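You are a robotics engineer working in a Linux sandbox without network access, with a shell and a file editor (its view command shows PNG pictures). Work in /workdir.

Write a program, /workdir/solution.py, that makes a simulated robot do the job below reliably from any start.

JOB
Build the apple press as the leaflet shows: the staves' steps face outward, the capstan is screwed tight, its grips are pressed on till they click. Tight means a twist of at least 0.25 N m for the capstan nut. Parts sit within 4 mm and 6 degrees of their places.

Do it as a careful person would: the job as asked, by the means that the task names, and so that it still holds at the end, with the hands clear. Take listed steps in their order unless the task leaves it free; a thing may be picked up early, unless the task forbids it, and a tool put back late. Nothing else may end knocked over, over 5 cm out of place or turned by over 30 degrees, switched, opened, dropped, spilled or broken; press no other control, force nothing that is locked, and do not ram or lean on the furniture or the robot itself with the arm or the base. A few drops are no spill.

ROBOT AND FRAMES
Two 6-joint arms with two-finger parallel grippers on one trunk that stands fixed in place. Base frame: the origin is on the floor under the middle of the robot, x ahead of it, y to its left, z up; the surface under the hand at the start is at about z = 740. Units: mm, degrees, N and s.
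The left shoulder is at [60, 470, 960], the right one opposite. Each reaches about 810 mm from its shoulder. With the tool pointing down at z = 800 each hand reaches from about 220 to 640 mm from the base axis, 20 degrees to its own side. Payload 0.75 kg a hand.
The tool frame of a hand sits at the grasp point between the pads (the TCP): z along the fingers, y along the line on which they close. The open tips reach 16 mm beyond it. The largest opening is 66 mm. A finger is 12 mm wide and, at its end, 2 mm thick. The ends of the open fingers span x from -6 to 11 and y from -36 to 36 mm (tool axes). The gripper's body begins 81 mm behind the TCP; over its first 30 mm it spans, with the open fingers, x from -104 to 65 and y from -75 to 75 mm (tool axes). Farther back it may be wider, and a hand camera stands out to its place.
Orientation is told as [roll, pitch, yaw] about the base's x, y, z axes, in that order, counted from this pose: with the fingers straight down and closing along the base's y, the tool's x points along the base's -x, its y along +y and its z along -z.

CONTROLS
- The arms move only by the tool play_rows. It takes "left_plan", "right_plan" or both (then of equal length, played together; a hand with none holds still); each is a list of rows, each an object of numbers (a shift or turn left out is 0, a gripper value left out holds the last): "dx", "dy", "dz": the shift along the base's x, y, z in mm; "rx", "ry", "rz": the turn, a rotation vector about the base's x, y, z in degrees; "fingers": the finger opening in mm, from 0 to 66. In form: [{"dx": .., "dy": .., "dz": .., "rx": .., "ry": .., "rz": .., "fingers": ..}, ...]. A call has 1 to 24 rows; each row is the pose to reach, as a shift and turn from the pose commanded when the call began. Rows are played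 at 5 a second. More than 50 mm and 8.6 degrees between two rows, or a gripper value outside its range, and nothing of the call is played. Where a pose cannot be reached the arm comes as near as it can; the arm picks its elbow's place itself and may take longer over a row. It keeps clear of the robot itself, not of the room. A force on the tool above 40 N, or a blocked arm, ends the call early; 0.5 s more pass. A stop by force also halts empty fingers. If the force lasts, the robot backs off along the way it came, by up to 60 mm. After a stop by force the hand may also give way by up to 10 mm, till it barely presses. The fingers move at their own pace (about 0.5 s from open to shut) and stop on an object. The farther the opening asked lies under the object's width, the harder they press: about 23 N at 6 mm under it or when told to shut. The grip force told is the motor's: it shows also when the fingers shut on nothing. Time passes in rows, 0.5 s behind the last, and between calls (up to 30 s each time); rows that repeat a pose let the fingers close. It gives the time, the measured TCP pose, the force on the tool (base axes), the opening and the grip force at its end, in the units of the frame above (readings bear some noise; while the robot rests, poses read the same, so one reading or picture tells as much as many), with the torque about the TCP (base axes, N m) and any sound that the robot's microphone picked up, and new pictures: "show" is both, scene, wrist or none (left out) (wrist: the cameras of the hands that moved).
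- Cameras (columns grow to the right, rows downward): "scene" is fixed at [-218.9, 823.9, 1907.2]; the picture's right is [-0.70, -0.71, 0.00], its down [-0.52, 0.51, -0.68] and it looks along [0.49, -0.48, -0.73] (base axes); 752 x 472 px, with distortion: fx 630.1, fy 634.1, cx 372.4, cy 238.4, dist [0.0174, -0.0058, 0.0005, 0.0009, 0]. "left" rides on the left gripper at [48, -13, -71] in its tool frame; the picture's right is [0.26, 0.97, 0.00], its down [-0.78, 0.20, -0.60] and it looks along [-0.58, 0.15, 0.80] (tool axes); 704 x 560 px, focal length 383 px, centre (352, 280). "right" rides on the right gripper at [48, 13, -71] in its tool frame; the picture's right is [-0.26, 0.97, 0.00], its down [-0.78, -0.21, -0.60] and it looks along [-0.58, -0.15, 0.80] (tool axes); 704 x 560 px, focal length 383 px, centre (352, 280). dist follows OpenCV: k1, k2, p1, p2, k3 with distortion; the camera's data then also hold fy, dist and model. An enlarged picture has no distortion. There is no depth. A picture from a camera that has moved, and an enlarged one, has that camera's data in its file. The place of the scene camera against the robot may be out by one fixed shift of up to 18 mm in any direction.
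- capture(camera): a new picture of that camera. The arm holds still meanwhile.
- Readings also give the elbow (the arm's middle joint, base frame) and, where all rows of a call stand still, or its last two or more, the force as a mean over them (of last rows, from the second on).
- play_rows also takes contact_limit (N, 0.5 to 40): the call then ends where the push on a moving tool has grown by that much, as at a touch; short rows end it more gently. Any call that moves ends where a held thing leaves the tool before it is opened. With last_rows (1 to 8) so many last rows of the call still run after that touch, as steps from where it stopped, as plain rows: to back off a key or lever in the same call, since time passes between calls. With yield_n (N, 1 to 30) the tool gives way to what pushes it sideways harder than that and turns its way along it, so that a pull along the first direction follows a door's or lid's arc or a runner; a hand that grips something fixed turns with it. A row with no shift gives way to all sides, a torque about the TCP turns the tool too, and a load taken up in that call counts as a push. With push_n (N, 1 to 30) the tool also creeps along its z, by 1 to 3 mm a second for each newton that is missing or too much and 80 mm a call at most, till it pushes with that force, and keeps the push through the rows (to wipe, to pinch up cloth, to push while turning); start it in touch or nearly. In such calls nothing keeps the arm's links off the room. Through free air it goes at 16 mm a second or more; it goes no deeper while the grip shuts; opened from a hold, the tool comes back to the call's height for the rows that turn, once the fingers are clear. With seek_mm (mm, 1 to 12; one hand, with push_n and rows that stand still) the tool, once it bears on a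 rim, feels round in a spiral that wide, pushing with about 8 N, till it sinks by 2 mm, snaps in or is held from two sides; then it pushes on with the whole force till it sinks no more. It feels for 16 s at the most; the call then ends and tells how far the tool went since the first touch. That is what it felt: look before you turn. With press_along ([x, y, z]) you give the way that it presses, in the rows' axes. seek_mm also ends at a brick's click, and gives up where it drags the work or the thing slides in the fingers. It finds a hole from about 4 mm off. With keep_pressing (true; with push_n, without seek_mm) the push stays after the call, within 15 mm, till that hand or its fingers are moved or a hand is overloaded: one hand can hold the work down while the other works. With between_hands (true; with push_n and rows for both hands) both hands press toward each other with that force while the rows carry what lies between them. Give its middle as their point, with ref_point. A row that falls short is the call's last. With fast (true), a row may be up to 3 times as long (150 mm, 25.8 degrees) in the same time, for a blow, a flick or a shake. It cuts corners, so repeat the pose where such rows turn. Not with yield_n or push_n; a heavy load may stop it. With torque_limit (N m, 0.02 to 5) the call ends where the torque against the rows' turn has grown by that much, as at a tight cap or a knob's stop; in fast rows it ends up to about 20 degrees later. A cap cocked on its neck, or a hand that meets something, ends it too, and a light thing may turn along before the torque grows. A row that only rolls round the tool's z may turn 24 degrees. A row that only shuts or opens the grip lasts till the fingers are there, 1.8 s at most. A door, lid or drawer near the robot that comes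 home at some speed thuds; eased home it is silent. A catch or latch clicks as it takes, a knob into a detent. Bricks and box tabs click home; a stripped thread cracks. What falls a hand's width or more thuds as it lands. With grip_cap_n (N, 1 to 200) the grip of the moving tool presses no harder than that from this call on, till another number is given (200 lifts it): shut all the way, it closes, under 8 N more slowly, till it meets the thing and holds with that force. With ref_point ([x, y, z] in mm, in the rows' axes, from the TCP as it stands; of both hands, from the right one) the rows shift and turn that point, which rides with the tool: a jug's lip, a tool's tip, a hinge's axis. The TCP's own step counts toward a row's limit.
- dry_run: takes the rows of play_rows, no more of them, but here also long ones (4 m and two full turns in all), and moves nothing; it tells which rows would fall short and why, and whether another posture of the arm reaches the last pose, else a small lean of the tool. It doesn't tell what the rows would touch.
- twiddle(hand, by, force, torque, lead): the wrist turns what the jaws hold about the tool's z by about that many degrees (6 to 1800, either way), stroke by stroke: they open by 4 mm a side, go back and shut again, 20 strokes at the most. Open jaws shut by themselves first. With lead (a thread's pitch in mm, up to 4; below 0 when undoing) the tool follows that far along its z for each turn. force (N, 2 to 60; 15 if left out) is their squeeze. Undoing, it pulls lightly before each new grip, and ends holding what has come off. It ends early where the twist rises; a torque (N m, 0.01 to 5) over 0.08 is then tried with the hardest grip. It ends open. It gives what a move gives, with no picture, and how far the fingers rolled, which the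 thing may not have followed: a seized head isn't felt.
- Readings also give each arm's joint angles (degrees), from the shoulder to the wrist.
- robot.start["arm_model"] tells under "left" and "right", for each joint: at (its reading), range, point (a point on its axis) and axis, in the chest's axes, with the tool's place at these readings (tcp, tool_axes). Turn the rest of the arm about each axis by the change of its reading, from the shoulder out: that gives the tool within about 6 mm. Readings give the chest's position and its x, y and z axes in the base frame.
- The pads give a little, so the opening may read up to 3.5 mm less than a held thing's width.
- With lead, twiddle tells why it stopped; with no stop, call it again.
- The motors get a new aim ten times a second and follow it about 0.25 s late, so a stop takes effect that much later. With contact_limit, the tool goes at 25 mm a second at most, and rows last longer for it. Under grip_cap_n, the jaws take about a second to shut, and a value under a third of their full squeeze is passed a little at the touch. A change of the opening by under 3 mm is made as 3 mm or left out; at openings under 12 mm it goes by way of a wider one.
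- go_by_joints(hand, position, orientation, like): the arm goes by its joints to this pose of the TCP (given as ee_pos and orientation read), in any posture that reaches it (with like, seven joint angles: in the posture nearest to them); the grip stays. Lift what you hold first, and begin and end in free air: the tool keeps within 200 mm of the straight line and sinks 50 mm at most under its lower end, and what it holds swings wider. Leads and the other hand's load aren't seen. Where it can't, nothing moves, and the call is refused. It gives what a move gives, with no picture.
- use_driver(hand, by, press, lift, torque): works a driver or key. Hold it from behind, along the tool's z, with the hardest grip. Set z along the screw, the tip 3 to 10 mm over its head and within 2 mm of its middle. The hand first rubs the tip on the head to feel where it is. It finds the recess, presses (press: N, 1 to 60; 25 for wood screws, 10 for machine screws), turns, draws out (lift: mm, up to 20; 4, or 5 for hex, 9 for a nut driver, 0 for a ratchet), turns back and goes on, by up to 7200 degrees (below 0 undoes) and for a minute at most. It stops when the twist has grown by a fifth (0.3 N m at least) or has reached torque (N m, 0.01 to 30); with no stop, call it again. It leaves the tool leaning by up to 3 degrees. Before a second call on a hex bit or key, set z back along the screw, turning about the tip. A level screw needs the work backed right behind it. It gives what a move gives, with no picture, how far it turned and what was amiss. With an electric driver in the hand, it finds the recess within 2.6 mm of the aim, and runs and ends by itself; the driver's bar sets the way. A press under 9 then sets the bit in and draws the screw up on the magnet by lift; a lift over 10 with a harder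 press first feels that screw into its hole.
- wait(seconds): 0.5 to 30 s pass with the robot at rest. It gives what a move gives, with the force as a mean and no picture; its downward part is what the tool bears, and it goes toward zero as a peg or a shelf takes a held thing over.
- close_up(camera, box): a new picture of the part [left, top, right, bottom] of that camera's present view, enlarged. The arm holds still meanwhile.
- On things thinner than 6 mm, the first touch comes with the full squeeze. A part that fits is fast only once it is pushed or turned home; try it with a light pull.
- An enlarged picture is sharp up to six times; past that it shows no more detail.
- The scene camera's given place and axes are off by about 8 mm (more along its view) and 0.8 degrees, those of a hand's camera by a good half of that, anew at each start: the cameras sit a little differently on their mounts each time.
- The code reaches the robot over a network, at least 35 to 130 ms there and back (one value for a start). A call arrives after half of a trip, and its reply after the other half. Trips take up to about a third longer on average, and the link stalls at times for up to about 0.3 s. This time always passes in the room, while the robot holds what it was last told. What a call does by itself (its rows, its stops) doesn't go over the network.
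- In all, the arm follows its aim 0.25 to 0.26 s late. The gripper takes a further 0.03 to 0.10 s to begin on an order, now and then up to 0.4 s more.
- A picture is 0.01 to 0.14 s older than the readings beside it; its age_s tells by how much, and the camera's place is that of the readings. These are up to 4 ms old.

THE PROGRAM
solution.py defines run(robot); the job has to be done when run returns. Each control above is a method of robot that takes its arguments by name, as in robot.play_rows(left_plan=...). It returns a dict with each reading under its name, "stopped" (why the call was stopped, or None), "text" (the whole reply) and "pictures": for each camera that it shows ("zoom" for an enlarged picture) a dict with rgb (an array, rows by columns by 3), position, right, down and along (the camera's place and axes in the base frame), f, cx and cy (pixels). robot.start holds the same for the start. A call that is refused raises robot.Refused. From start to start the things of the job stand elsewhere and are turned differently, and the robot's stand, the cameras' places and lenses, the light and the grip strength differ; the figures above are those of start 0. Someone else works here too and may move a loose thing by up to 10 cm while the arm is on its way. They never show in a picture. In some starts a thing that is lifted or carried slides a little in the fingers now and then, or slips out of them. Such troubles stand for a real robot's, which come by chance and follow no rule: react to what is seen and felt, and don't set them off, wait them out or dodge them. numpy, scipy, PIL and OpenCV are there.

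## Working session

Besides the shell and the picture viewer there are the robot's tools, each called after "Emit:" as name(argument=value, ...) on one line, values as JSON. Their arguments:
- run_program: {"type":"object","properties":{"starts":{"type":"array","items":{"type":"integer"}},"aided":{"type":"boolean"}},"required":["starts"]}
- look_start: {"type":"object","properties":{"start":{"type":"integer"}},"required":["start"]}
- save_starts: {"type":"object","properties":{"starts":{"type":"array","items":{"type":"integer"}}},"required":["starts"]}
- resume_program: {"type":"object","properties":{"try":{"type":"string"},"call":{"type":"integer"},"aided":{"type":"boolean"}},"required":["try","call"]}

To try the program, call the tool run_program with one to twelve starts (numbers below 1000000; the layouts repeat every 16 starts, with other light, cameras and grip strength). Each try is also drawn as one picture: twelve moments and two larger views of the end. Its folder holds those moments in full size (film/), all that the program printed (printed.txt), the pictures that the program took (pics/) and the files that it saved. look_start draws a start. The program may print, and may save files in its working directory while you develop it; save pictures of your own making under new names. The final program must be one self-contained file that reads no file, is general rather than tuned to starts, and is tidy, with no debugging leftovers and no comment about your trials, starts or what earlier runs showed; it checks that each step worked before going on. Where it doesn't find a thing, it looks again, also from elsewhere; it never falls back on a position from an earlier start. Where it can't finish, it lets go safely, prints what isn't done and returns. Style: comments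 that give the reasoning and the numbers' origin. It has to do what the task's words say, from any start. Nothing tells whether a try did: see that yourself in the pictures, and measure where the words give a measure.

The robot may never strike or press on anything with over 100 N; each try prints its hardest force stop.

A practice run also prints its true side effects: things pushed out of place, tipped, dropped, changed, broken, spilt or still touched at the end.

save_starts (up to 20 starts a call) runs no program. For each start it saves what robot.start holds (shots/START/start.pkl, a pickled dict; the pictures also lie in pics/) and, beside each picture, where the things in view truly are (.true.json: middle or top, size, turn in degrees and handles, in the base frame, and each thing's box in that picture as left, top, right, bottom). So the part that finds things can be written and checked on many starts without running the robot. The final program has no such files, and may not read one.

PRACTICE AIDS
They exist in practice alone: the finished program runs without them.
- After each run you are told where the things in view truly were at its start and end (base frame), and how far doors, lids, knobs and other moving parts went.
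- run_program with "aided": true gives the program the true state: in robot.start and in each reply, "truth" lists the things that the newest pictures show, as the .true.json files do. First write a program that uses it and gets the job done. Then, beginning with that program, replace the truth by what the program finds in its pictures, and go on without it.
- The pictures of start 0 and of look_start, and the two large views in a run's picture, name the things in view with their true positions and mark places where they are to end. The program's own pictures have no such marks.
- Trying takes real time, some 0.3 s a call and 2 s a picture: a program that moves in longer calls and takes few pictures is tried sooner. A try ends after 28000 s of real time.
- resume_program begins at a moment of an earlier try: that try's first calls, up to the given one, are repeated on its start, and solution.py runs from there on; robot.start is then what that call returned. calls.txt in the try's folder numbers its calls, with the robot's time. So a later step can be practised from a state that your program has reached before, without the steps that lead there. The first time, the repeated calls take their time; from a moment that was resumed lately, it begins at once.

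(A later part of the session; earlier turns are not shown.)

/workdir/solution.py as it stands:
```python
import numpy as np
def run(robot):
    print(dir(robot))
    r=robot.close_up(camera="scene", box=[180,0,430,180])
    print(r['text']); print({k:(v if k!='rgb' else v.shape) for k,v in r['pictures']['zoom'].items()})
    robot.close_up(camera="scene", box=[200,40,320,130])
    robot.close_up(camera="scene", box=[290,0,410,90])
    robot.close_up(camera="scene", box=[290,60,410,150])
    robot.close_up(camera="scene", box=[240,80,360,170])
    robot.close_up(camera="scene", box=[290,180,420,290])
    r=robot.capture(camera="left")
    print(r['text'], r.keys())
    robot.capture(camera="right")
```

View /workdir/tmp/m0.png

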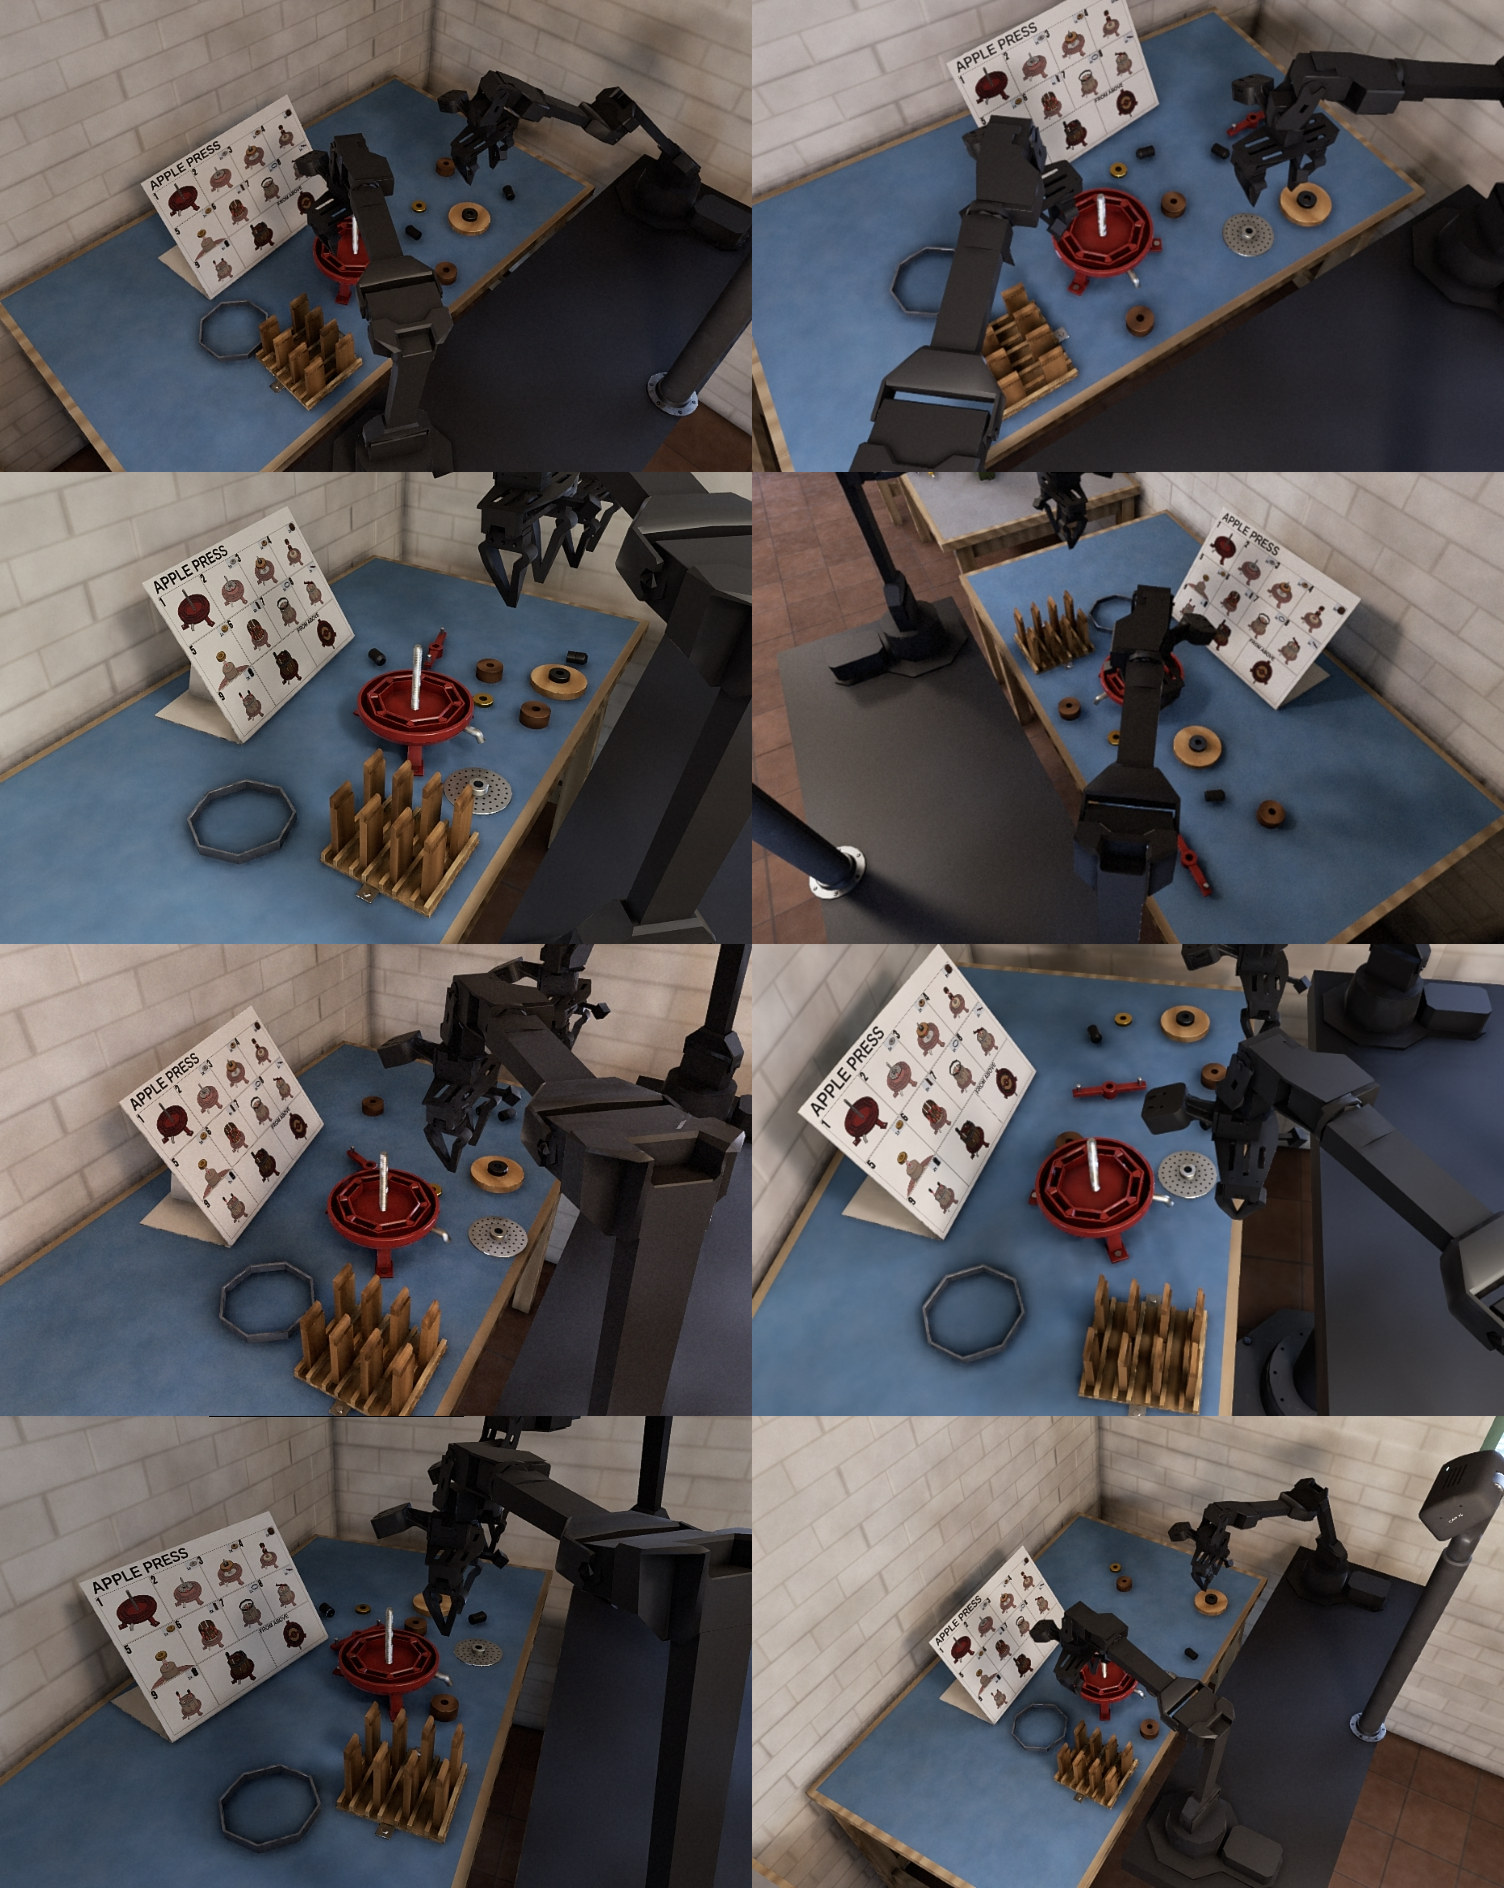

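View /workdir/tmp/m8.png

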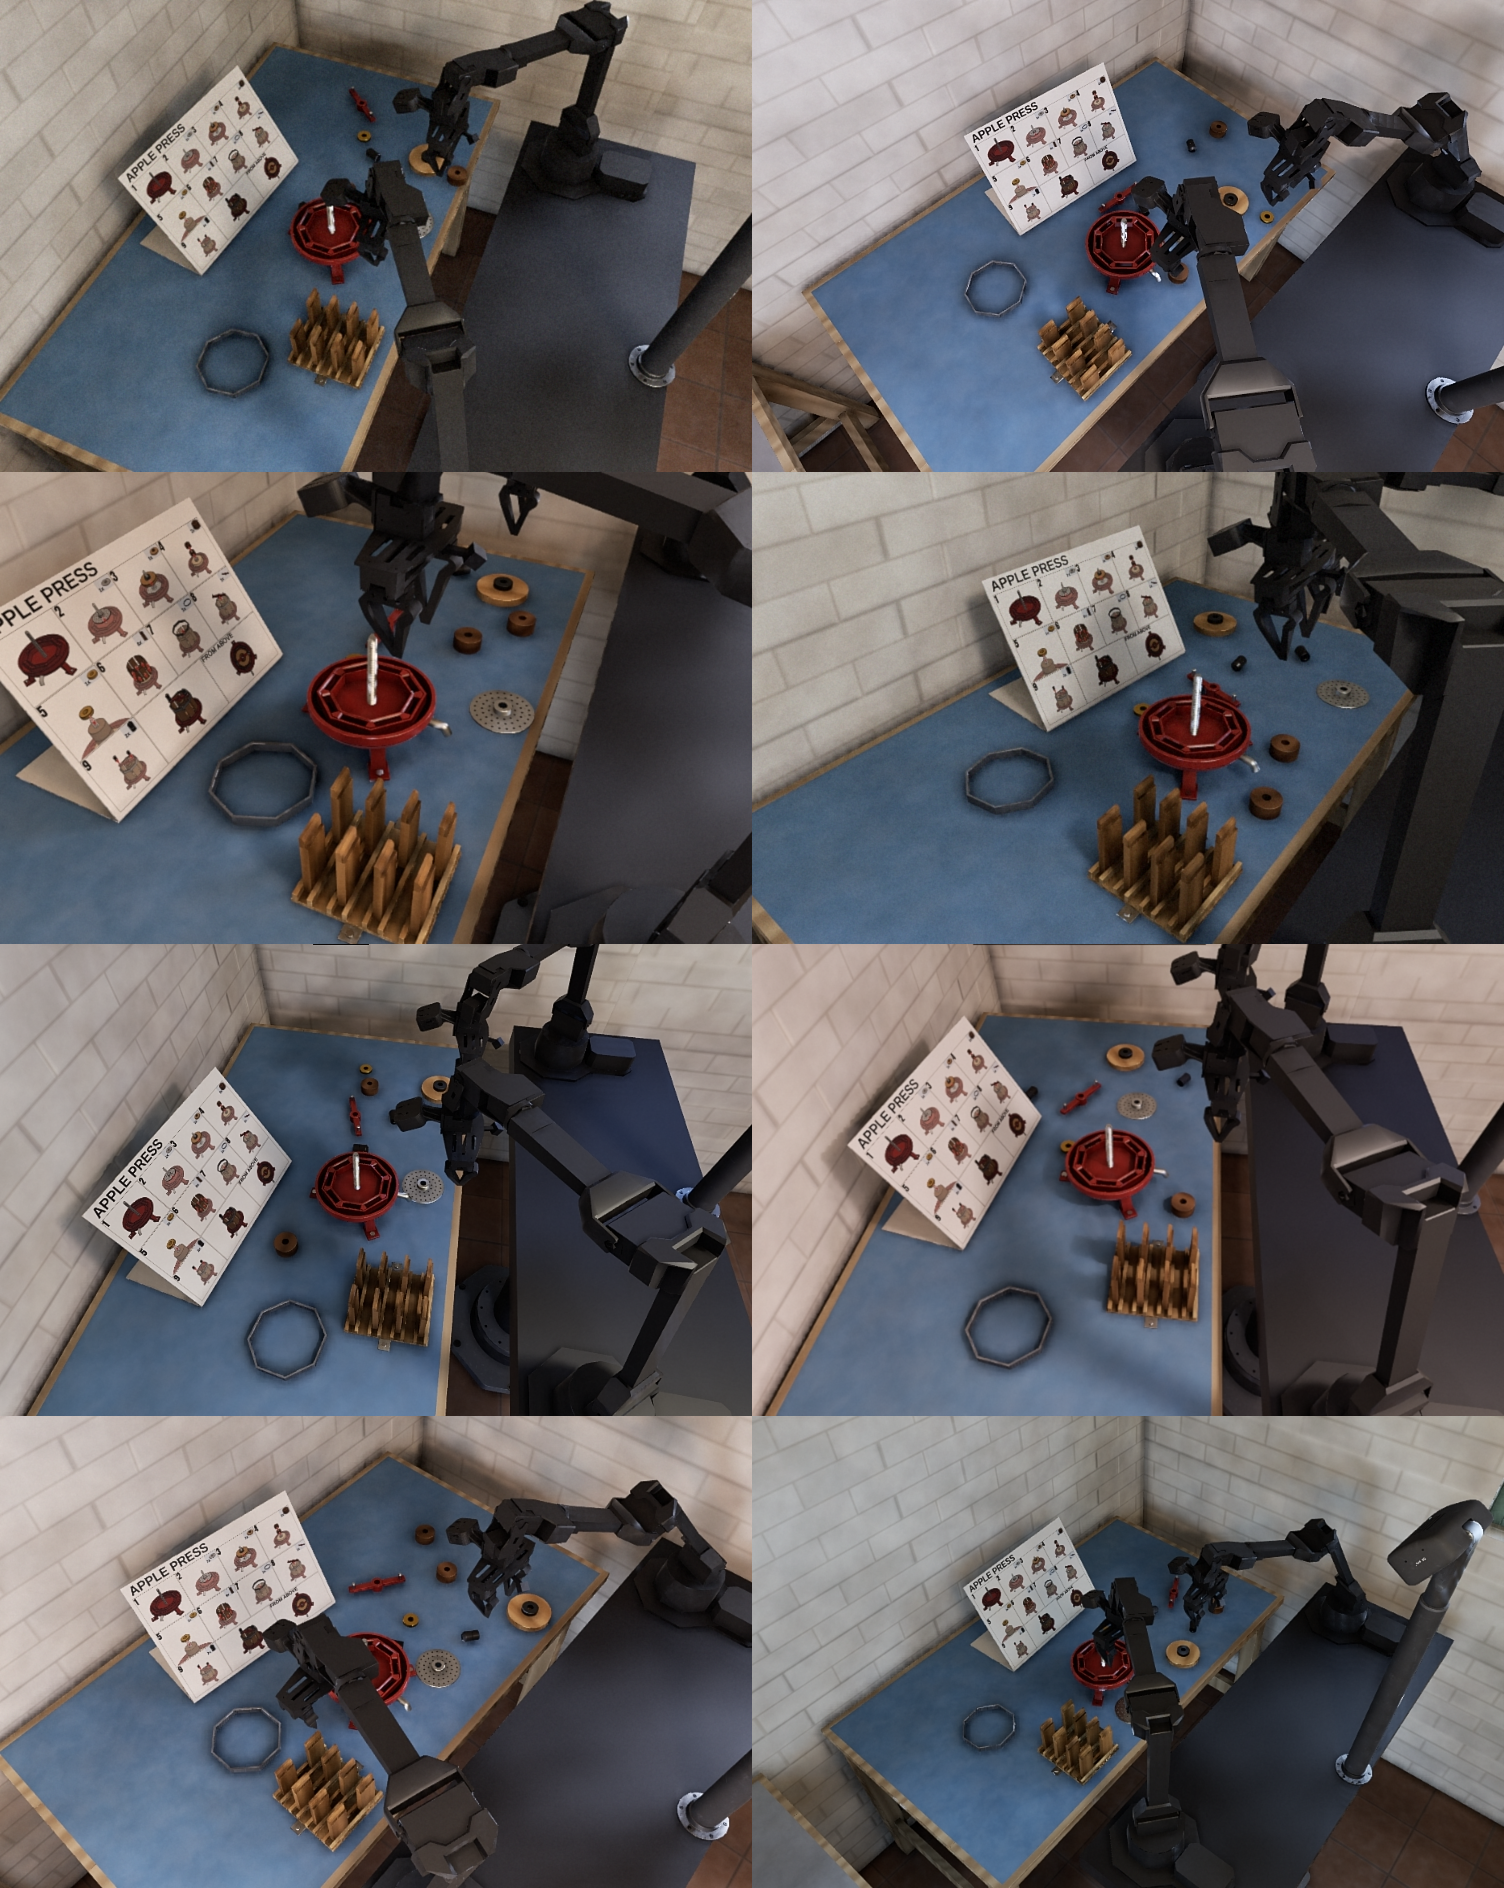

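```bash
mkdir -p /workdir/dev && cd /workdir && cat > dev/x0.py <<'E'
import numpy as np, pickle, time
from scipy.spatial.transform import Rotation as Rot
R0=np.diag([-1.,1,-1])
def rpy(o): return Rot.from_euler('xyz',o,degrees=True).as_matrix()@R0
class A:
    def __init__(s,robot):
        s.r=robot; s.last=dict(robot.start); s.log=[]
    def upd(s,r):
        s.last.update({k:v for k,v in r.items() if k!='pictures'}); return r
    def pose(s,h): return np.array(s.last[h+'_ee_pos']),rpy(s.last[h+'_orientation'])
    def rel(s,h,d,rv=(0,0,0),fingers=None,hold=0,step=45,**kw):
        d=np.array(d,float);rv=np.array(rv,float)
        n=max(1,int(np.ceil(max(np.linalg.norm(d)/step,np.linalg.norm(rv)/8))))
        rows=[]
        for i in list(range(1,n+1))+[n]*hold:
            row=dict(zip(['dx','dy','dz','rx','ry','rz'],map(float,np.r_[d,rv]*i/n)))
            if fingers is not None: row['fingers']=fingers
            rows.append(row)
        return s.upd(s.r.play_rows(**{h+'_plan':rows},**kw))
    def go(s,h,p,o,n=1,**kw):
        for i in range(n):
            P,R=s.pose(h)
            r=s.rel(h,np.array(p)-P,Rot.from_matrix(rpy(o)@R.T).as_rotvec(degrees=True),**kw)
            print(h,'go',p,o,'->',np.round(np.array(r[h+'_ee_pos'])-p,1),r[h+'_orientation'],r[h+'_contact_force'],r['stopped'],r['time'])
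        return r
    def shot(s,cam,box=None,tag=''):
        r=s.r.capture(camera=cam) if box is None else s.r.close_up(camera=cam,box=[int(round(b)) for b in box])
        p=list(r['pictures'].values())[0]
        s.log.append(dict(tag=tag,cam=cam,box=box,pic=p,state={k:v for k,v in s.last.items() if k not in('pictures',)},truth=r.get('truth')))
        return p
    def save(s): pickle.dump(s.log,open('log.pkl','wb'))
def proj(p,X):
    d=np.atleast_2d(X)-p['position'];z=d@p['along']
    return np.c_[p['cx']+p['f']*(d@p['right'])/z,p['cy']+p['f']*(d@p['down'])/z]
E
cat dev/x0.py > solution.py; cat >> solution.py <<'E'
def run(robot):
    a=A(robot)
    r=a.go('left',[400,120,1000],[0,0,0],n=3)
    print(r['text']); print(r.keys())
    a.shot('left')
    # small steps
    for d in [(1,0,0)]*6+[(-1,0,0)]*6+[(0,1,0)]*6+[(0,-1,0)]*6+[(0,0,1)]*6+[(0,0,-1)]*6:
        r=a.rel('left',np.array(d)*1.5)
        print(d,r['left_ee_pos'],r['left_orientation'],r['left_contact_force'],r['left_joint angles'],r['time'])
    r=a.go('left',[440,90,960],[0,0,0],n=3)
    a.shot('left')
    r=a.go('left',[470,90,960],[0,30,0],n=3)
    a.shot('left')
    r=a.go('left',[340,300,950],[0,0,0],n=2)
    a.shot('left')
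    r=a.go('left',[400,400,920],[0,0,-90],n=2)
    a.shot('left')
    a.save()
E
```

```text
(no output)
```

Emit:
run_program(starts=[1], aided=true)

```text
start 1: the program ran to its end; ended at 46 s after 54 calls; force stops 0; side effects: none; picture: runs/004_start1/film.png
truly, at the start (base frame, mm): strainer plate middle [353.0, -217.0, 747.0], turned -139.0 degrees; pressing board middle [347.0, -362.0, 754.0], turned -173.0 degrees; spacer block middle [305.0, 79.0, 753.0], turned -66.0 degrees; spacer block middle [489.0, -124.0, 753.0], turned 9.0 degrees; thrust collar middle [634.0, -80.0, 744.0], turned -45.0 degrees; stave middle [296.0, 340.0, 798.0], turned -90.0 degrees; stave middle [296.0, 260.0, 798.0], turned -90.0 degrees; stave middle [342.0, 340.0, 798.0], turned -90.0 degrees; stave middle [342.0, 260.0, 798.0], turned -90.0 degrees; stave middle [388.0, 340.0, 798.0], turned -90.0 degrees; stave middle [388.0, 260.0, 798.0], turned -90.0 degrees; stave middle [434.0, 340.0, 798.0], turned -90.0 degrees; stave middle [434.0, 260.0, 798.0], turned -90.0 degrees; basket hoop middle [591.0, 371.0, 748.0], turned 53.0 degrees; capstan nut middle [590.0, -417.0, 757.0], turned -87.0 degrees; capstan grip middle [553.0, -298.0, 753.0], turned 17.0 degrees
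truly, at the end (base frame, mm): strainer plate middle [353.0, -217.0, 747.0], turned -139.0 degrees; pressing board middle [347.0, -362.0, 754.0], turned -173.0 degrees; spacer block middle [305.0, 79.0, 753.0], turned -66.0 degrees; spacer block middle [489.0, -124.0, 753.0], turned 9.0 degrees; thrust collar middle [634.0, -80.0, 744.0], turned -45.0 degrees; stave middle [296.0, 340.0, 798.0], turned -90.0 degrees; stave middle [296.0, 260.0, 798.0], turned -90.0 degrees; stave middle [342.0, 340.0, 798.0], turned -90.0 degrees; stave middle [342.0, 260.0, 798.0], turned -90.0 degrees; stave middle [388.0, 340.0, 798.0], turned -90.0 degrees; stave middle [388.0, 260.0, 798.0], turned -90.0 degrees; stave middle [434.0, 340.0, 798.0], turned -90.0 degrees; stave middle [434.0, 260.0, 798.0], turned -90.0 degrees; basket hoop middle [591.0, 371.0, 748.0], turned 53.0 degrees; capstan nut middle [590.0, -417.0, 757.0], turned -87.0 degrees; capstan grip middle [553.0, -298.0, 753.0], turned 17.0 degrees
2.4
(0, -1, 0) [398.8, 118.9, 993.2] [0.5, 0.4, -0.1] [-8.4, 9.1, -5.7] [46.1, 27.3, 0.0, 63.9, -0.1, 89.5, 45.9] 23.2
(0, 0, 1) [399.0, 118.4, 994.9] [0.5, 0.3, -0.1] [-9.1, 10.5, -6.9] [46.1, 27.3, 0.0, 63.6, -0.1, 89.7, 45.9] 24.1
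(0, 0, 1) [398.5, 118.8, 996.2] [0.6, 0.4, -0.2] [-8.9, 8.8, -7.3] [46.1, 27.3, 0.0, 63.3, -0.1, 90.1, 45.9] 25.1
(0, 0, 1) [399.0, 118.6, 998.5] [0.5, 0.3, -0.2] [-9.0, 9.2, -6.3] [46.1, 27.3, 0.0, 62.9, -0.1, 90.4, 45.9] 26.0
(0, 0, 1) [399.3, 118.3, 1000.5] [0.4, 0.3, -0.2] [-9.9, 9.9, -6.9] [46.1, 27.3, 0.0, 62.5, -0.1, 90.7, 45.9] 26.8
(0, 0, 1) [399.1, 118.4, 1000.8] [0.5, 0.3, -0.2] [-7.4, 9.3, -5.5] [46.1, 27.3, 0.0, 62.5, -0.1, 90.8, 45.9] 27.6
(0, 0, 1) [398.7, 118.5, 1002.3] [0.6, 0.4, -0.2] [-8.4, 9.5, -6.9] [46.1, 27.3, 0.0, 62.2, -0.1, 91.2, 45.9] 28.4
(0, 0, -1) [398.8, 118.4, 1002.5] [0.5, 0.4, -0.2] [-7.0, 7.8, -4.8] [46.1, 27.3, 0.0, 62.1, -0.1, 91.2, 45.9] 29.3
(0, 0, -1) [398.9, 118.2, 1002.6] [0.5, 0.3, -0.2] [3.5, -4.2, 2.6] [46.1, 27.3, 0.0, 62.1, -0.1, 91.2, 45.9] 30.1
(0, 0, -1) [399.3, 117.6, 1002.5] [0.3, 0.1, -0.2] [7.2, -6.9, 5.1] [46.1, 27.3, 0.0, 62.2, -0.1, 90.9, 45.9] 30.9
(0, 0, -1) [399.3, 117.5, 1001.3] [0.3, 0.1, -0.2] [8.0, -7.3, 6.5] [46.1, 27.3, 0.0, 62.4, -0.1, 90.6, 45.9] 31.8
(0, 0, -1) [399.4, 117.6, 999.4] [0.3, 0.1, -0.2] [8.5, -7.7, 5.3] [46.1, 27.3, 0.0, 62.7, -0.1, 90.3, 45.9] 32.6
(0, 0, -1) [399.7, 117.4, 998.5] [0.2, 0.1, -0.2] [7.1, -7.4, 6.2] [46.1, 27.3, 0.0, 62.9, -0.1, 90.0, 45.9] 33.4
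left go [440, 90, 960] [0, 0, 0] -> [-3.1  2.1  0.8] [0.0, 0.1, 0.4] [-14.5, 14.1, -5.9] None 34.5
left go [440, 90, 960] [0, 0, 0] -> [ 1.3 -1.2 -0.3] [-0.2, 0.1, -0.1] [-16.9, 16.6, -6.6] None 35.3
left go [440, 90, 960] [0, 0, 0] -> [ 1.7 -1.1 -0.4] [-0.2, 0.0, 0.0] [1.4, -0.3, 1.7] None 36.1
left go [470, 90, 960] [0, 30, 0] -> [-19.5  -0.1  -0.3] [0.0, 10.7, -0.1] [-10.4, 8.8, -2.2] None 37.4
left go [470, 90, 960] [0, 30, 0] -> [-19.6   1.   -0.1] [0.1, 11.1, -0.2] [-8.4, 6.7, -1.6] None 38.2
left go [470, 90, 960] [0, 30, 0] -> [-20.2   1.8  -0.4] [0.1, 11.5, -0.2] [-8.1, 7.6, -0.4] None 39.0
left go [340, 300, 950] [0, 0, 0] -> [ 2.3 -1.1 -0.5] [0.0, 1.2, 0.0] [9.8, -5.8, 0.9] None 41.3
left go [340, 300, 950] [0, 0, 0] -> [ 0.2  2.1 -0.2] [0.3, 0.1, 0.0] [11.2, -6.0, 1.6] None 42.2
left go [400, 400, 920] [0, 0, -90] -> [-7.8 -0.5  3. ] [-2.4, -1.5, -89.7] [-8.9, 1.7, 0.6] None 45.5
left go [400, 400, 920] [0, 0, -90] -> [2.6 0.2 2.6] [0.7, -0.3, -90.3] [-5.4, 1.1, 2.4] None 46.3
```

```bash
cd /workdir; ls runs/004_start1 runs/004_start1/pics; head -52 runs/004_start1/printed.txt | cut -c1-400
```

```text
runs/004_start1:
calls.txt
film
film.png
log.pkl
pics
printed.txt
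solution.py

runs/004_start1/pics:
000_left.json
000_left.png
000_right.json
000_right.png
000_scene.json
000_scene.png
004_left.json
004_left.png
050_left.json
050_left.png
054_left.json
054_left.png
058_left.json
058_left.png
061_left.json
061_left.png
left go [400, 120, 1000] [0, 0, 0] -> [-1.9  6.  -0.1] [0.3, 0.2, 0.1] [-11.0, 11.7, -4.2] None 1.4
left go [400, 120, 1000] [0, 0, 0] -> [ 1.7 -2.8 -0.2] [-0.3, -0.4, -0.1] [-13.0, 12.6, -6.8] None 2.3
left go [400, 120, 1000] [0, 0, 0] -> [ 1.2 -3.4  0.1] [-0.3, -0.3, -0.1] [3.6, -3.1, 2.4] None 3.1
time: 3.1
left_ee_pos: [401.2, 116.6, 1000.1]
left_orientation: [-0.3, -0.3, -0.1]
left_contact_force: [3.6, -3.1, 2.4]
left_ft_torque: [-0.23, -0.15, 0.02]
left_finger_gap: 66.0
left_grasp_force: 0.0
left_joint angles: [46.0, 27.1, 0.0, 63.0, 0.0, 89.5, 45.8]
left_elbow: [191.9, 334.0, 1199.8]
right_ee_pos: [265.9, -115.9, 1066.0]
right_orientation: [-0.6, 0.2, 0.1]
right_contact_force: [-2.1, -4.5, -3.3]
right_ft_torque: [0.21, -0.11, 0.0]
right_finger_gap: 66.0
right_grasp_force: 0.0
right_joint angles: [59.9, 10.3, 0.0, 75.7, -0.1, 94.6, 59.7]
right_elbow: [115.9, -372.9, 1245.0]
left joints allow a turn about the tool's z of: [220.0, -130.0]
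chest position: [-0.0, 0.1, 960.0]
chest axes: [[1.0, 0.0, 0.0], [0.0, 1.0, 0.0], [0.0, 0.0, 1.0]]
dict_keys(['stopped', 'text', 'time', 'left_ee_pos', 'left_orientation', 'left_contact_force', 'left_ft_torque', 'left_finger_gap', 'left_grasp_force', 'left_joint angles', 'left_elbow', 'right_ee_pos', 'right_orientation', 'right_contact_force', 'right_ft_torque', 'right_finger_gap', 'right_grasp_force', 'right_joint angles', 'right_elbow', "left joints allow a turn about the tool's z of", 'chest
(1, 0, 0) [401.0, 116.9, 999.9] [-0.2, -0.3, -0.1] [-4.9, 4.2, -2.2] [46.0, 27.1, 0.0, 63.0, 0.0, 89.6, 45.8] 4.1
(1, 0, 0) [400.8, 117.1, 999.9] [-0.1, -0.2, -0.1] [-8.1, 7.9, -3.5] [46.0, 27.1, 0.0, 63.0, 0.0, 89.7, 45.8] 4.9
(1, 0, 0) [401.3, 117.5, 999.8] [-0.1, -0.2, -0.1] [-12.7, 12.0, -5.9] [45.9, 27.1, 0.0, 62.9, 0.0, 89.8, 45.8] 5.7
(1, 0, 0) [402.6, 117.7, 1000.0] [-0.1, -0.1, -0.1] [-12.9, 14.0, -7.4] [45.8, 27.4, 0.0, 62.5, 0.0, 90.0, 45.7] 6.6
(1, 0, 0) [404.4, 117.5, 1000.2] [0.0, -0.1, -0.1] [-13.0, 13.5, -6.6] [45.7, 27.8, 0.0, 61.8, 0.0, 90.3, 45.6] 7.4
(1, 0, 0) [406.1, 117.3, 999.8] [0.0, -0.1, -0.1] [-13.1, 13.6, -6.7] [45.6, 28.1, 0.0, 61.3, 0.0, 90.5, 45.4] 8.2
(-1, 0, 0) [406.2, 117.2, 999.8] [0.0, -0.1, -0.1] [-1.8, 1.5, 0.2] [45.6, 28.1, 0.0, 61.2, 0.0, 90.5, 45.4] 9.1
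(-1, 0, 0) [406.2, 117.2, 999.7] [0.0, -0.1, -0.1] [3.5, -3.8, 2.4] [45.6, 28.2, 0.0, 61.2, 0.0, 90.5, 45.4] 9.9
(-1, 0, 0) [405.4, 117.5, 998.4] [0.2, 0.1, -0.1] [6.1, -6.5, 5.6] [45.6, 28.2, 0.0, 61.5, 0.0, 90.5, 45.4] 10.7
(-1, 0, 0) [403.2, 117.4, 994.7] [0.4, 0.3, -0.2] [9.2, -7.4, 5.9] [45.8, 28.2, 0.0, 62.1, 0.0, 90.2, 45.6] 11.6
(-1, 0, 0) [402.5, 117.2, 993.6] [0.5, 0.4, -0.1] [9.6, -9.3, 4.7] [45.9, 28.2, 0.0, 62.4, 0.0, 90.2, 45.7] 12.4
(-1, 0, 0) [401.3, 117.5, 990.8] [0.8, 0.6, -0.1] [11.7, -10.7, 4.1] [45.9, 28.2, 0.0, 62.9, 0.0, 90.0, 45.8] 13.2
(0, 1, 0) [400.5, 117.6, 989.8] [0.9, 0.7, -0.1] [11.5, -11.2, 4.6] [46.0, 28.2, 0.0, 63.1, 0.0, 89.8, 45.8] 14.1
(0, 1, 0) [399.3, 119.0, 986.0] [1.2, 1.1, -0.1] [13.2, -14.4, 5.1] [46.0, 28.1, 0.0, 63.9, 0.0, 89.6, 45.8] 14.9
(0, 1, 0) [399.5, 120.3, 985.5] [1.3, 1.1, -0.1] [13.2, -14.6, 4.1] [45.9, 28.0, 0.0, 64.2, 0.0, 89.5, 45.7] 15.7
(0, 1, 0) [399.5, 120.7, 985.6] [1.3, 1.1, -0.1] [12.2, -14.4, 3.3] [45.8, 28.0, 0.0, 64.3, 0.0, 89.5, 45.7] 16.6
(0, 1, 0) [399.5, 122.3, 986.2] [1.3, 1.1, -0.1] [13.5, -14.5, 4.1] [45.7, 27.7, 0.0, 64.7, 0.0, 89.4, 45.6] 17.4
(0, 1, 0) [399.5, 123.8, 986.3] [1.3, 1.1, -0.1] [14.1, -13.8, 3.2] [45.6, 27.4, 0.0, 65.1, 0.0, 89.2, 45.5] 18.2
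(0, -1, 0) [399.4, 124.0, 986.3] [1.3, 1.1, -0.1] [7.8, -8.3, 0.6] [45.6, 27.4, 0.0, 65.2, -0.1, 89.2, 45.5] 19.1
(0, -1, 0) [399.5, 123.9, 986.5] [1.2, 1.1, -0.1] [4.4, -4.5, -1.2] [45.6, 27.3, 0.0, 65.1, -0.1, 89.2, 45.5] 19.9
(0, -1, 0) [399.0, 123.4, 986.8] [1.2, 1.1, -0.1] [-2.6, 3.7, -5.0] [45.7, 27.3, 0.0, 65.1, -0.1, 89.2, 45.5] 20.7
(0, -1, 0) [398.4, 122.7, 987.3] [1.2, 1.0, -0.1] [-4.4, 5.1, -6.0] [45.8, 27.3, 0.0, 65.1, -0.1, 89.2, 45.6] 21.6
(0, -1, 0) [399.4, 120.7, 991.2] [0.7, 0.6, -0.1] [-7.3, 8.2, -6.6] [45.9, 27.3, 0.0, 64.3, -0.1, 89.3, 45.7] 22.4
(0, -1, 0) [398.8, 118.9, 993.2] [0.5, 0.4, -0.1] [-8.4, 9.1, -5.7] [46.1, 27.3, 0.0, 63.9, -0.1, 89.5, 45.9] 23.2
(0, 0, 1) [399.0, 118.4, 994.9] [0.5, 0.3, -0.1] [-9.1, 10.5, -6.9] [46.1, 27.3, 0.0, 63.6, -0.1, 89.7, 45.9] 24.1
(0, 0, 1) [398.5, 118.8, 996.2] [0.6, 0.4, -0.2] [-8.9, 8.8, -7.3] [46.1, 27.3, 0.0, 63.3, -0.1, 90.1, 45.9] 25.1
(0, 0, 1) [399.0, 118.6, 998.5] [0.5, 0.3, -0.2] [-9.0, 9.2, -6.3] [46.1, 27.3, 0.0, 62.9, -0.1, 90.4, 45.9] 26.0
(0, 0, 1) [399.3, 118.3, 1000.5] [0.4, 0.3, -0.2] [-9.9, 9.9, -6.9] [46.1, 27.3, 0.0, 62.5, -0.1, 90.7, 45.9] 26.8
```

```bash
cd /workdir; cat > dev/mont.py <<'E'
import sys,cv2,numpy as np
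def mont(files,out,cols=2,scale=1.0):
    ims=[cv2.imread(f) if isinstance(f,str) else f for f in files]
    H=max(i.shape[0] for i in ims);W=max(i.shape[1] for i in ims)
    o=[]
    for f,i in zip(files,ims):
        c=np.zeros((H,W,3),np.uint8);c[:i.shape[0],:i.shape[1]]=i
        if scale!=1: c=cv2.resize(c,None,fx=scale,fy=scale,interpolation=cv2.INTER_AREA)
        if isinstance(f,str): cv2.putText(c,f.split('/')[-1][:-4],(4,16),0,0.5,(0,255,255),1)
        o.append(c)
    while len(o)%cols: o.append(o[0]*0)
    cv2.imwrite(out,np.vstack([np.hstack(o[i:i+cols]) for i in range(0,len(o),cols)]))
if __name__=='__main__':
    mont(sys.argv[3:],'/workdir/tmp/m.png',int(sys.argv[1]),float(sys.argv[2]))
E
python3 dev/mont.py 2 1 runs/004_start1/pics/0{50,54,58,61}_left.png
```

```text
(no output)
```

View /workdir/tmp/m.png

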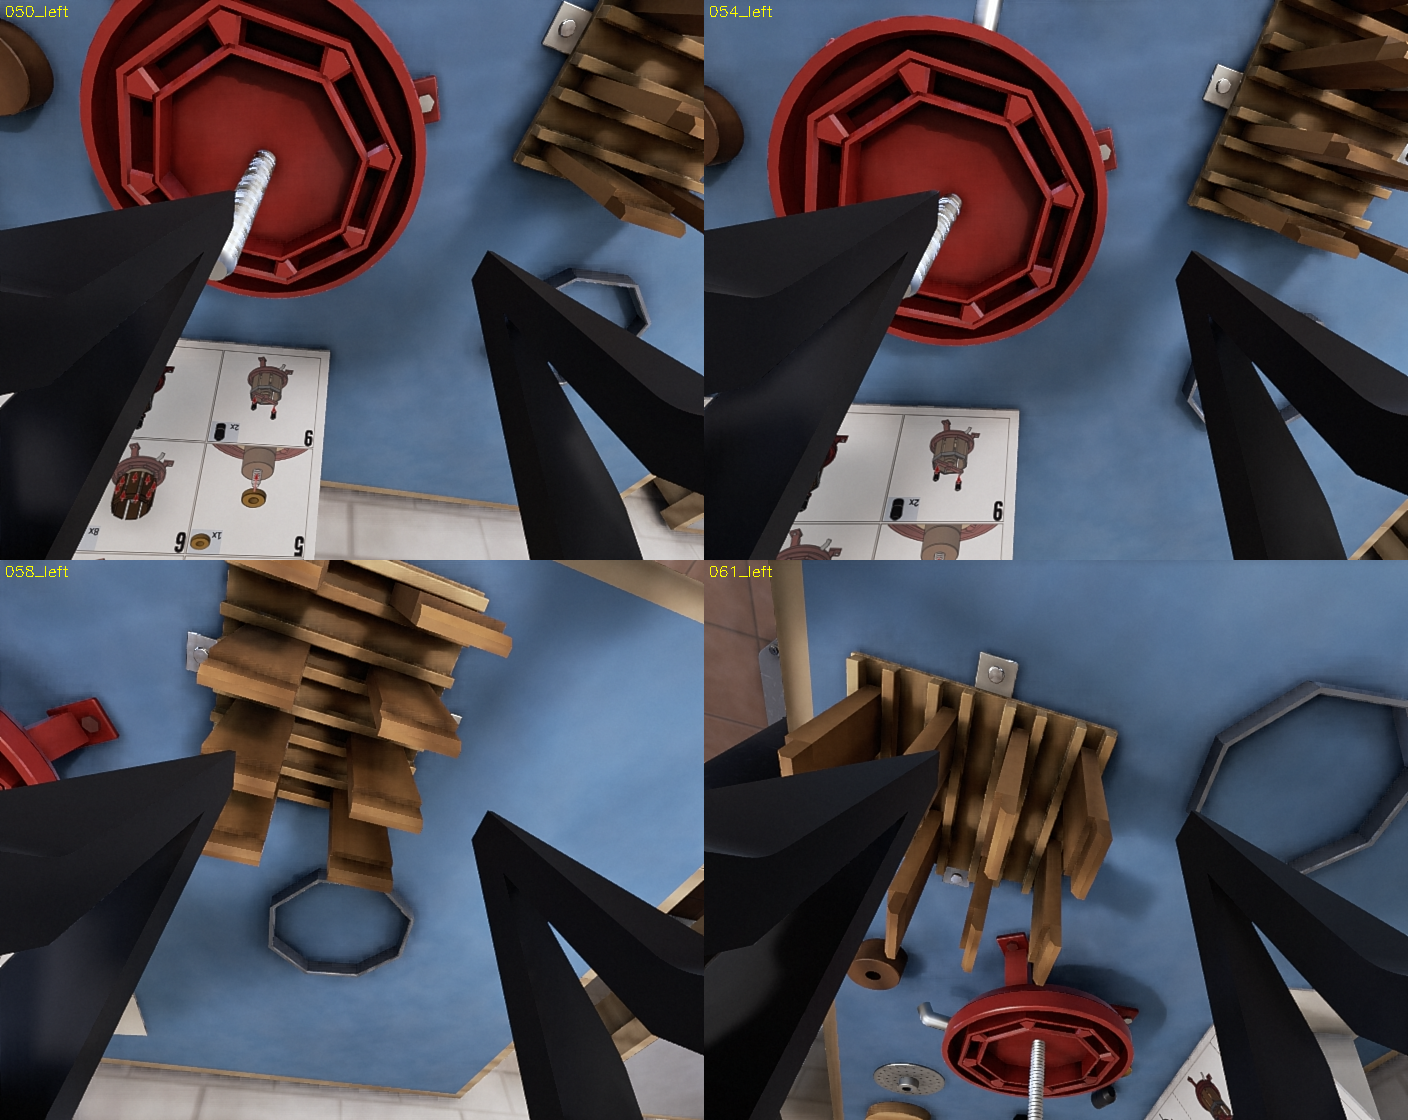

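```bash
cd /workdir; cat dev/x0.py > solution.py; cat >> solution.py <<'E'
def zoomat(a,h,X,mm,tag,cap=True):
    p=a.shot(h,tag=tag+'_full') if cap else a.p
    a.p=p
    u,v=proj(p,np.array(X,float))[0]; d=np.linalg.norm(np.array(X)-p['position'])
    w=max(59,mm/d*383/2);hh=w*560/704
    u=np.clip(u,w,704-w);v=np.clip(v,hh,560-hh)
    a.shot(h,[u-w,v-hh,u+w,v+hh],tag=tag)
def run(robot):
    a=A(robot)
    parts=dict(strainer=(353,-217,747),board=(347,-362,754),spacer=(489,-124,753),collar=(634,-80,744),nut=(590,-417,757),grip=(553,-298,753))
    for k,X in parts.items():
        sz=dict(strainer=150,board=150,spacer=90,collar=70,nut=190,grip=80)[k]
        a.go('right',[X[0]-10,X[1],870],[0,0,0])
        zoomat(a,'right',X,sz,k)
        if X[0]>450:
            a.go('right',[X[0]-90,X[1],820],[0,-25,0])
        else:
            a.go('right',[X[0]+90,X[1],900],[0,0,-90])
            a.go('right',[X[0],X[1]+110,815],[0,-20,-90])
        zoomat(a,'right',X,sz,k+'_side')
        P,R=a.pose('right'); a.rel('right',[0,0,930-P[2]])
    a.go('right',[400,-400,1000],[0,0,0])
    a.go('left',[400,450,920],[0,0,-90])
    a.go('left',[342,450,860],[0,-25,-90])
    zoomat(a,'left',(342,340,800),170,'stave_side')
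    zoomat(a,'left',(342,340,835),70,'stave_side_top',0)
    zoomat(a,'left',(342,340,760),70,'stave_side_bot',0)
    a.go('left',[400,450,940],[0,0,-90])
    a.go('left',[560,371,900],[0,0,0])
    zoomat(a,'left',(591,371,748),200,'hoop')
    a.go('left',[500,371,960],[0,0,0])
    a.go('left',[480,230,960],[0,0,-90])
    a.go('left',[500,190,880],[0,-25,-90])
    zoomat(a,'left',(480,50,850),250,'base_side')
    zoomat(a,'left',(480,50,900),80,'spindle_side',0)
    a.go('left',[480,230,1000],[0,0,-90])
    a.go('left',[480,50,1000],[0,0,0])
    zoomat(a,'left',(480,50,800),250,'base_top')
    a.save()
E
```

```text
(no output)
```

Emit:
run_program(starts=[1])

```text
start 1: the program ran to its end; ended at 59 s after 65 calls; force stops 0; side effects: none; picture: runs/005_start1/film.png
truly, at the start (base frame, mm): strainer plate middle [353.0, -217.0, 747.0], turned -139.0 degrees; pressing board middle [347.0, -362.0, 754.0], turned -173.0 degrees; spacer block middle [305.0, 79.0, 753.0], turned -66.0 degrees; spacer block middle [489.0, -124.0, 753.0], turned 9.0 degrees; thrust collar middle [634.0, -80.0, 744.0], turned -45.0 degrees; stave middle [296.0, 340.0, 798.0], turned -90.0 degrees; stave middle [296.0, 260.0, 798.0], turned -90.0 degrees; stave middle [342.0, 340.0, 798.0], turned -90.0 degrees; stave middle [342.0, 260.0, 798.0], turned -90.0 degrees; stave middle [388.0, 340.0, 798.0], turned -90.0 degrees; stave middle [388.0, 260.0, 798.0], turned -90.0 degrees; stave middle [434.0, 340.0, 798.0], turned -90.0 degrees; stave middle [434.0, 260.0, 798.0], turned -90.0 degrees; basket hoop middle [591.0, 371.0, 748.0], turned 53.0 degrees; capstan nut middle [590.0, -417.0, 757.0], turned -87.0 degrees; capstan grip middle [553.0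, -298.0, 753.0], turned 17.0 degrees
truly, at the end (base frame, mm): strainer plate middle [353.0, -217.0, 747.0], turned -139.0 degrees; pressing board middle [347.0, -362.0, 754.0], turned -173.0 degrees; spacer block middle [305.0, 79.0, 753.0], turned -66.0 degrees; spacer block middle [489.0, -124.0, 753.0], turned 9.0 degrees; thrust collar middle [634.0, -80.0, 744.0], turned -45.0 degrees; stave middle [296.0, 340.0, 798.0], turned -90.0 degrees; stave middle [296.0, 260.0, 798.0], turned -90.0 degrees; stave middle [342.0, 340.0, 798.0], turned -90.0 degrees; stave middle [342.0, 260.0, 798.0], turned -90.0 degrees; stave middle [388.0, 340.0, 798.0], turned -90.0 degrees; stave middle [434.0, 340.0, 798.0], turned -90.0 degrees; stave middle [434.0, 260.0, 798.0], turned -90.0 degrees; basket hoop middle [591.0, 371.0, 748.0], turned 53.0 degrees; capstan nut middle [590.0, -417.0, 757.0], turned -87.0 degrees; capstan grip middle [553.0, -298.0, 753.0], turned 17.0 degrees; capstan grip middle [641.0, -153.0, 753.0], turned -102.0 degrees
right go [343, -217, 870] [0, 0, 0] -> [1.  0.1 7.3] [0.6, -0.5, -0.1] [1.2, 0.8, 3.5] None 1.8
right go [443, -217, 900] [0, 0, -90] -> [-6.5 -1.6 -4.4] [-0.2, -0.6, -89.3] [-10.4, -6.8, -0.6] None 5.1
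right go [353, -107, 815] [0, -20, -90] -> [ 2.8 -4.6  0.8] [0.2, -19.7, -90.6] [-8.3, -11.9, 0.9] None 6.6
right go [337, -362, 870] [0, 0, 0] -> [-0.2  6.2 18.1] [0.9, 3.9, -0.1] [10.2, 3.7, -3.1] None 11.1
right go [437, -362, 900] [0, 0, -90] -> [-2.4 -2.2  4.2] [0.1, -1.4, -89.5] [-10.4, -2.1, 0.3] None 14.4
right go [347, -252, 815] [0, -20, -90] -> [ 1.5 -2.6  3.4] [0.0, -19.8, -90.5] [-7.3, -6.7, 1.3] None 15.9
right go [479, -124, 870] [0, 0, 0] -> [-1.1 -0.7 10.7] [1.1, 2.5, -0.4] [-15.5, -11.7, -2.3] None 20.5
right go [399, -124, 820] [0, -25, 0] -> [  2.3  -3.2 -15.1] [-1.6, -23.8, 0.6] [6.8, 11.1, -4.9] None 22.2
right go [624, -80, 870] [0, 0, 0] -> [-77.3 -13.3  35.8] [0.9, -9.2, -0.5] [-7.6, -6.3, 0.2] None 25.4
right go [544, -80, 820] [0, -25, 0] -> [ -3.6  -6.1 -23.6] [-1.7, -22.9, 0.6] [15.0, 14.4, -5.1] None 26.9
right go [580, -417, 870] [0, 0, 0] -> [-4.3  2.8 30.1] [2.0, -1.9, -1.0] [-16.0, -1.0, -1.1] None 30.7
right go [500, -417, 820] [0, -25, 0] -> [ 1.  -1.8 -8.9] [-0.2, -22.9, -0.2] [10.7, 0.7, -5.8] None 32.2
right go [543, -298, 870] [0, 0, 0] -> [ 2.  -3.  16.6] [0.1, -2.1, 0.1] [-12.7, -4.9, -1.0] None 35.1
right go [463, -298, 820] [0, -25, 0] -> [ -0.1  -0.6 -11.8] [-0.9, -23.5, -0.1] [9.8, 5.3, -5.5] None 36.7
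right go [400, -400, 1000] [0, 0, 0] -> [1.8 1.1 6.2] [0.9, -0.2, -0.3] [0.9, 0.0, -6.2] None 39.7
left go [400, 450, 920] [0, 0, -90] -> [-0.3 -1.8  6.9] [-1.3, -0.8, -89.6] [1.7, -0.8, 5.2] None 42.7
left go [342, 450, 860] [0, -25, -90] -> [ 1.   1.5 -1.2] [0.6, -24.5, -90.6] [1.8, 0.1, 4.9] None 44.2
left go [400, 450, 940] [0, 0, -90] -> [-5.2  1.3 -9.3] [-1.6, -1.0, -89.5] [-4.8, 0.5, -5.8] None 46.1
left go [560, 371, 900] [0, 0, 0] -> [-0.4  1.4  1.4] [1.9, 1.5, -0.6] [-17.3, 3.2, -2.9] None 49.2
left go [500, 371, 960] [0, 0, 0] -> [  6.9  -1.4 -13.1] [0.5, 1.2, 0.1] [15.5, -3.2, 1.4] None 50.5
left go [480, 230, 960] [0, 0, -90] -> [-3.9  2.8 15.1] [-1.4, -1.7, -89.3] [-15.1, 7.7, -4.7] None 53.5
left go [500, 190, 880] [0, -25, -90] -> [ 0.1 -1.6  4.2] [0.4, -24.8, -90.5] [3.8, -2.3, 3.6] None 54.8
left go [480, 230, 1000] [0, 0, -90] -> [  2.8   0.1 -24.5] [-2.3, 0.3, -89.8] [-2.2, 1.8, -6.7] None 56.6
left go [480, 50, 1000] [0, 0, 0] -> [-0.4 66.8  5.5] [2.1, 1.2, -33.5] [-7.8, 8.5, -3.1] None 58.9
```

```bash
cd /workdir; ls runs/005_start1/pics/*.png | wc -l; python3 dev/mont.py 3 0.85 $(ls runs/005_start1/pics/*zoom.png | head -12)
```

```text
38
```

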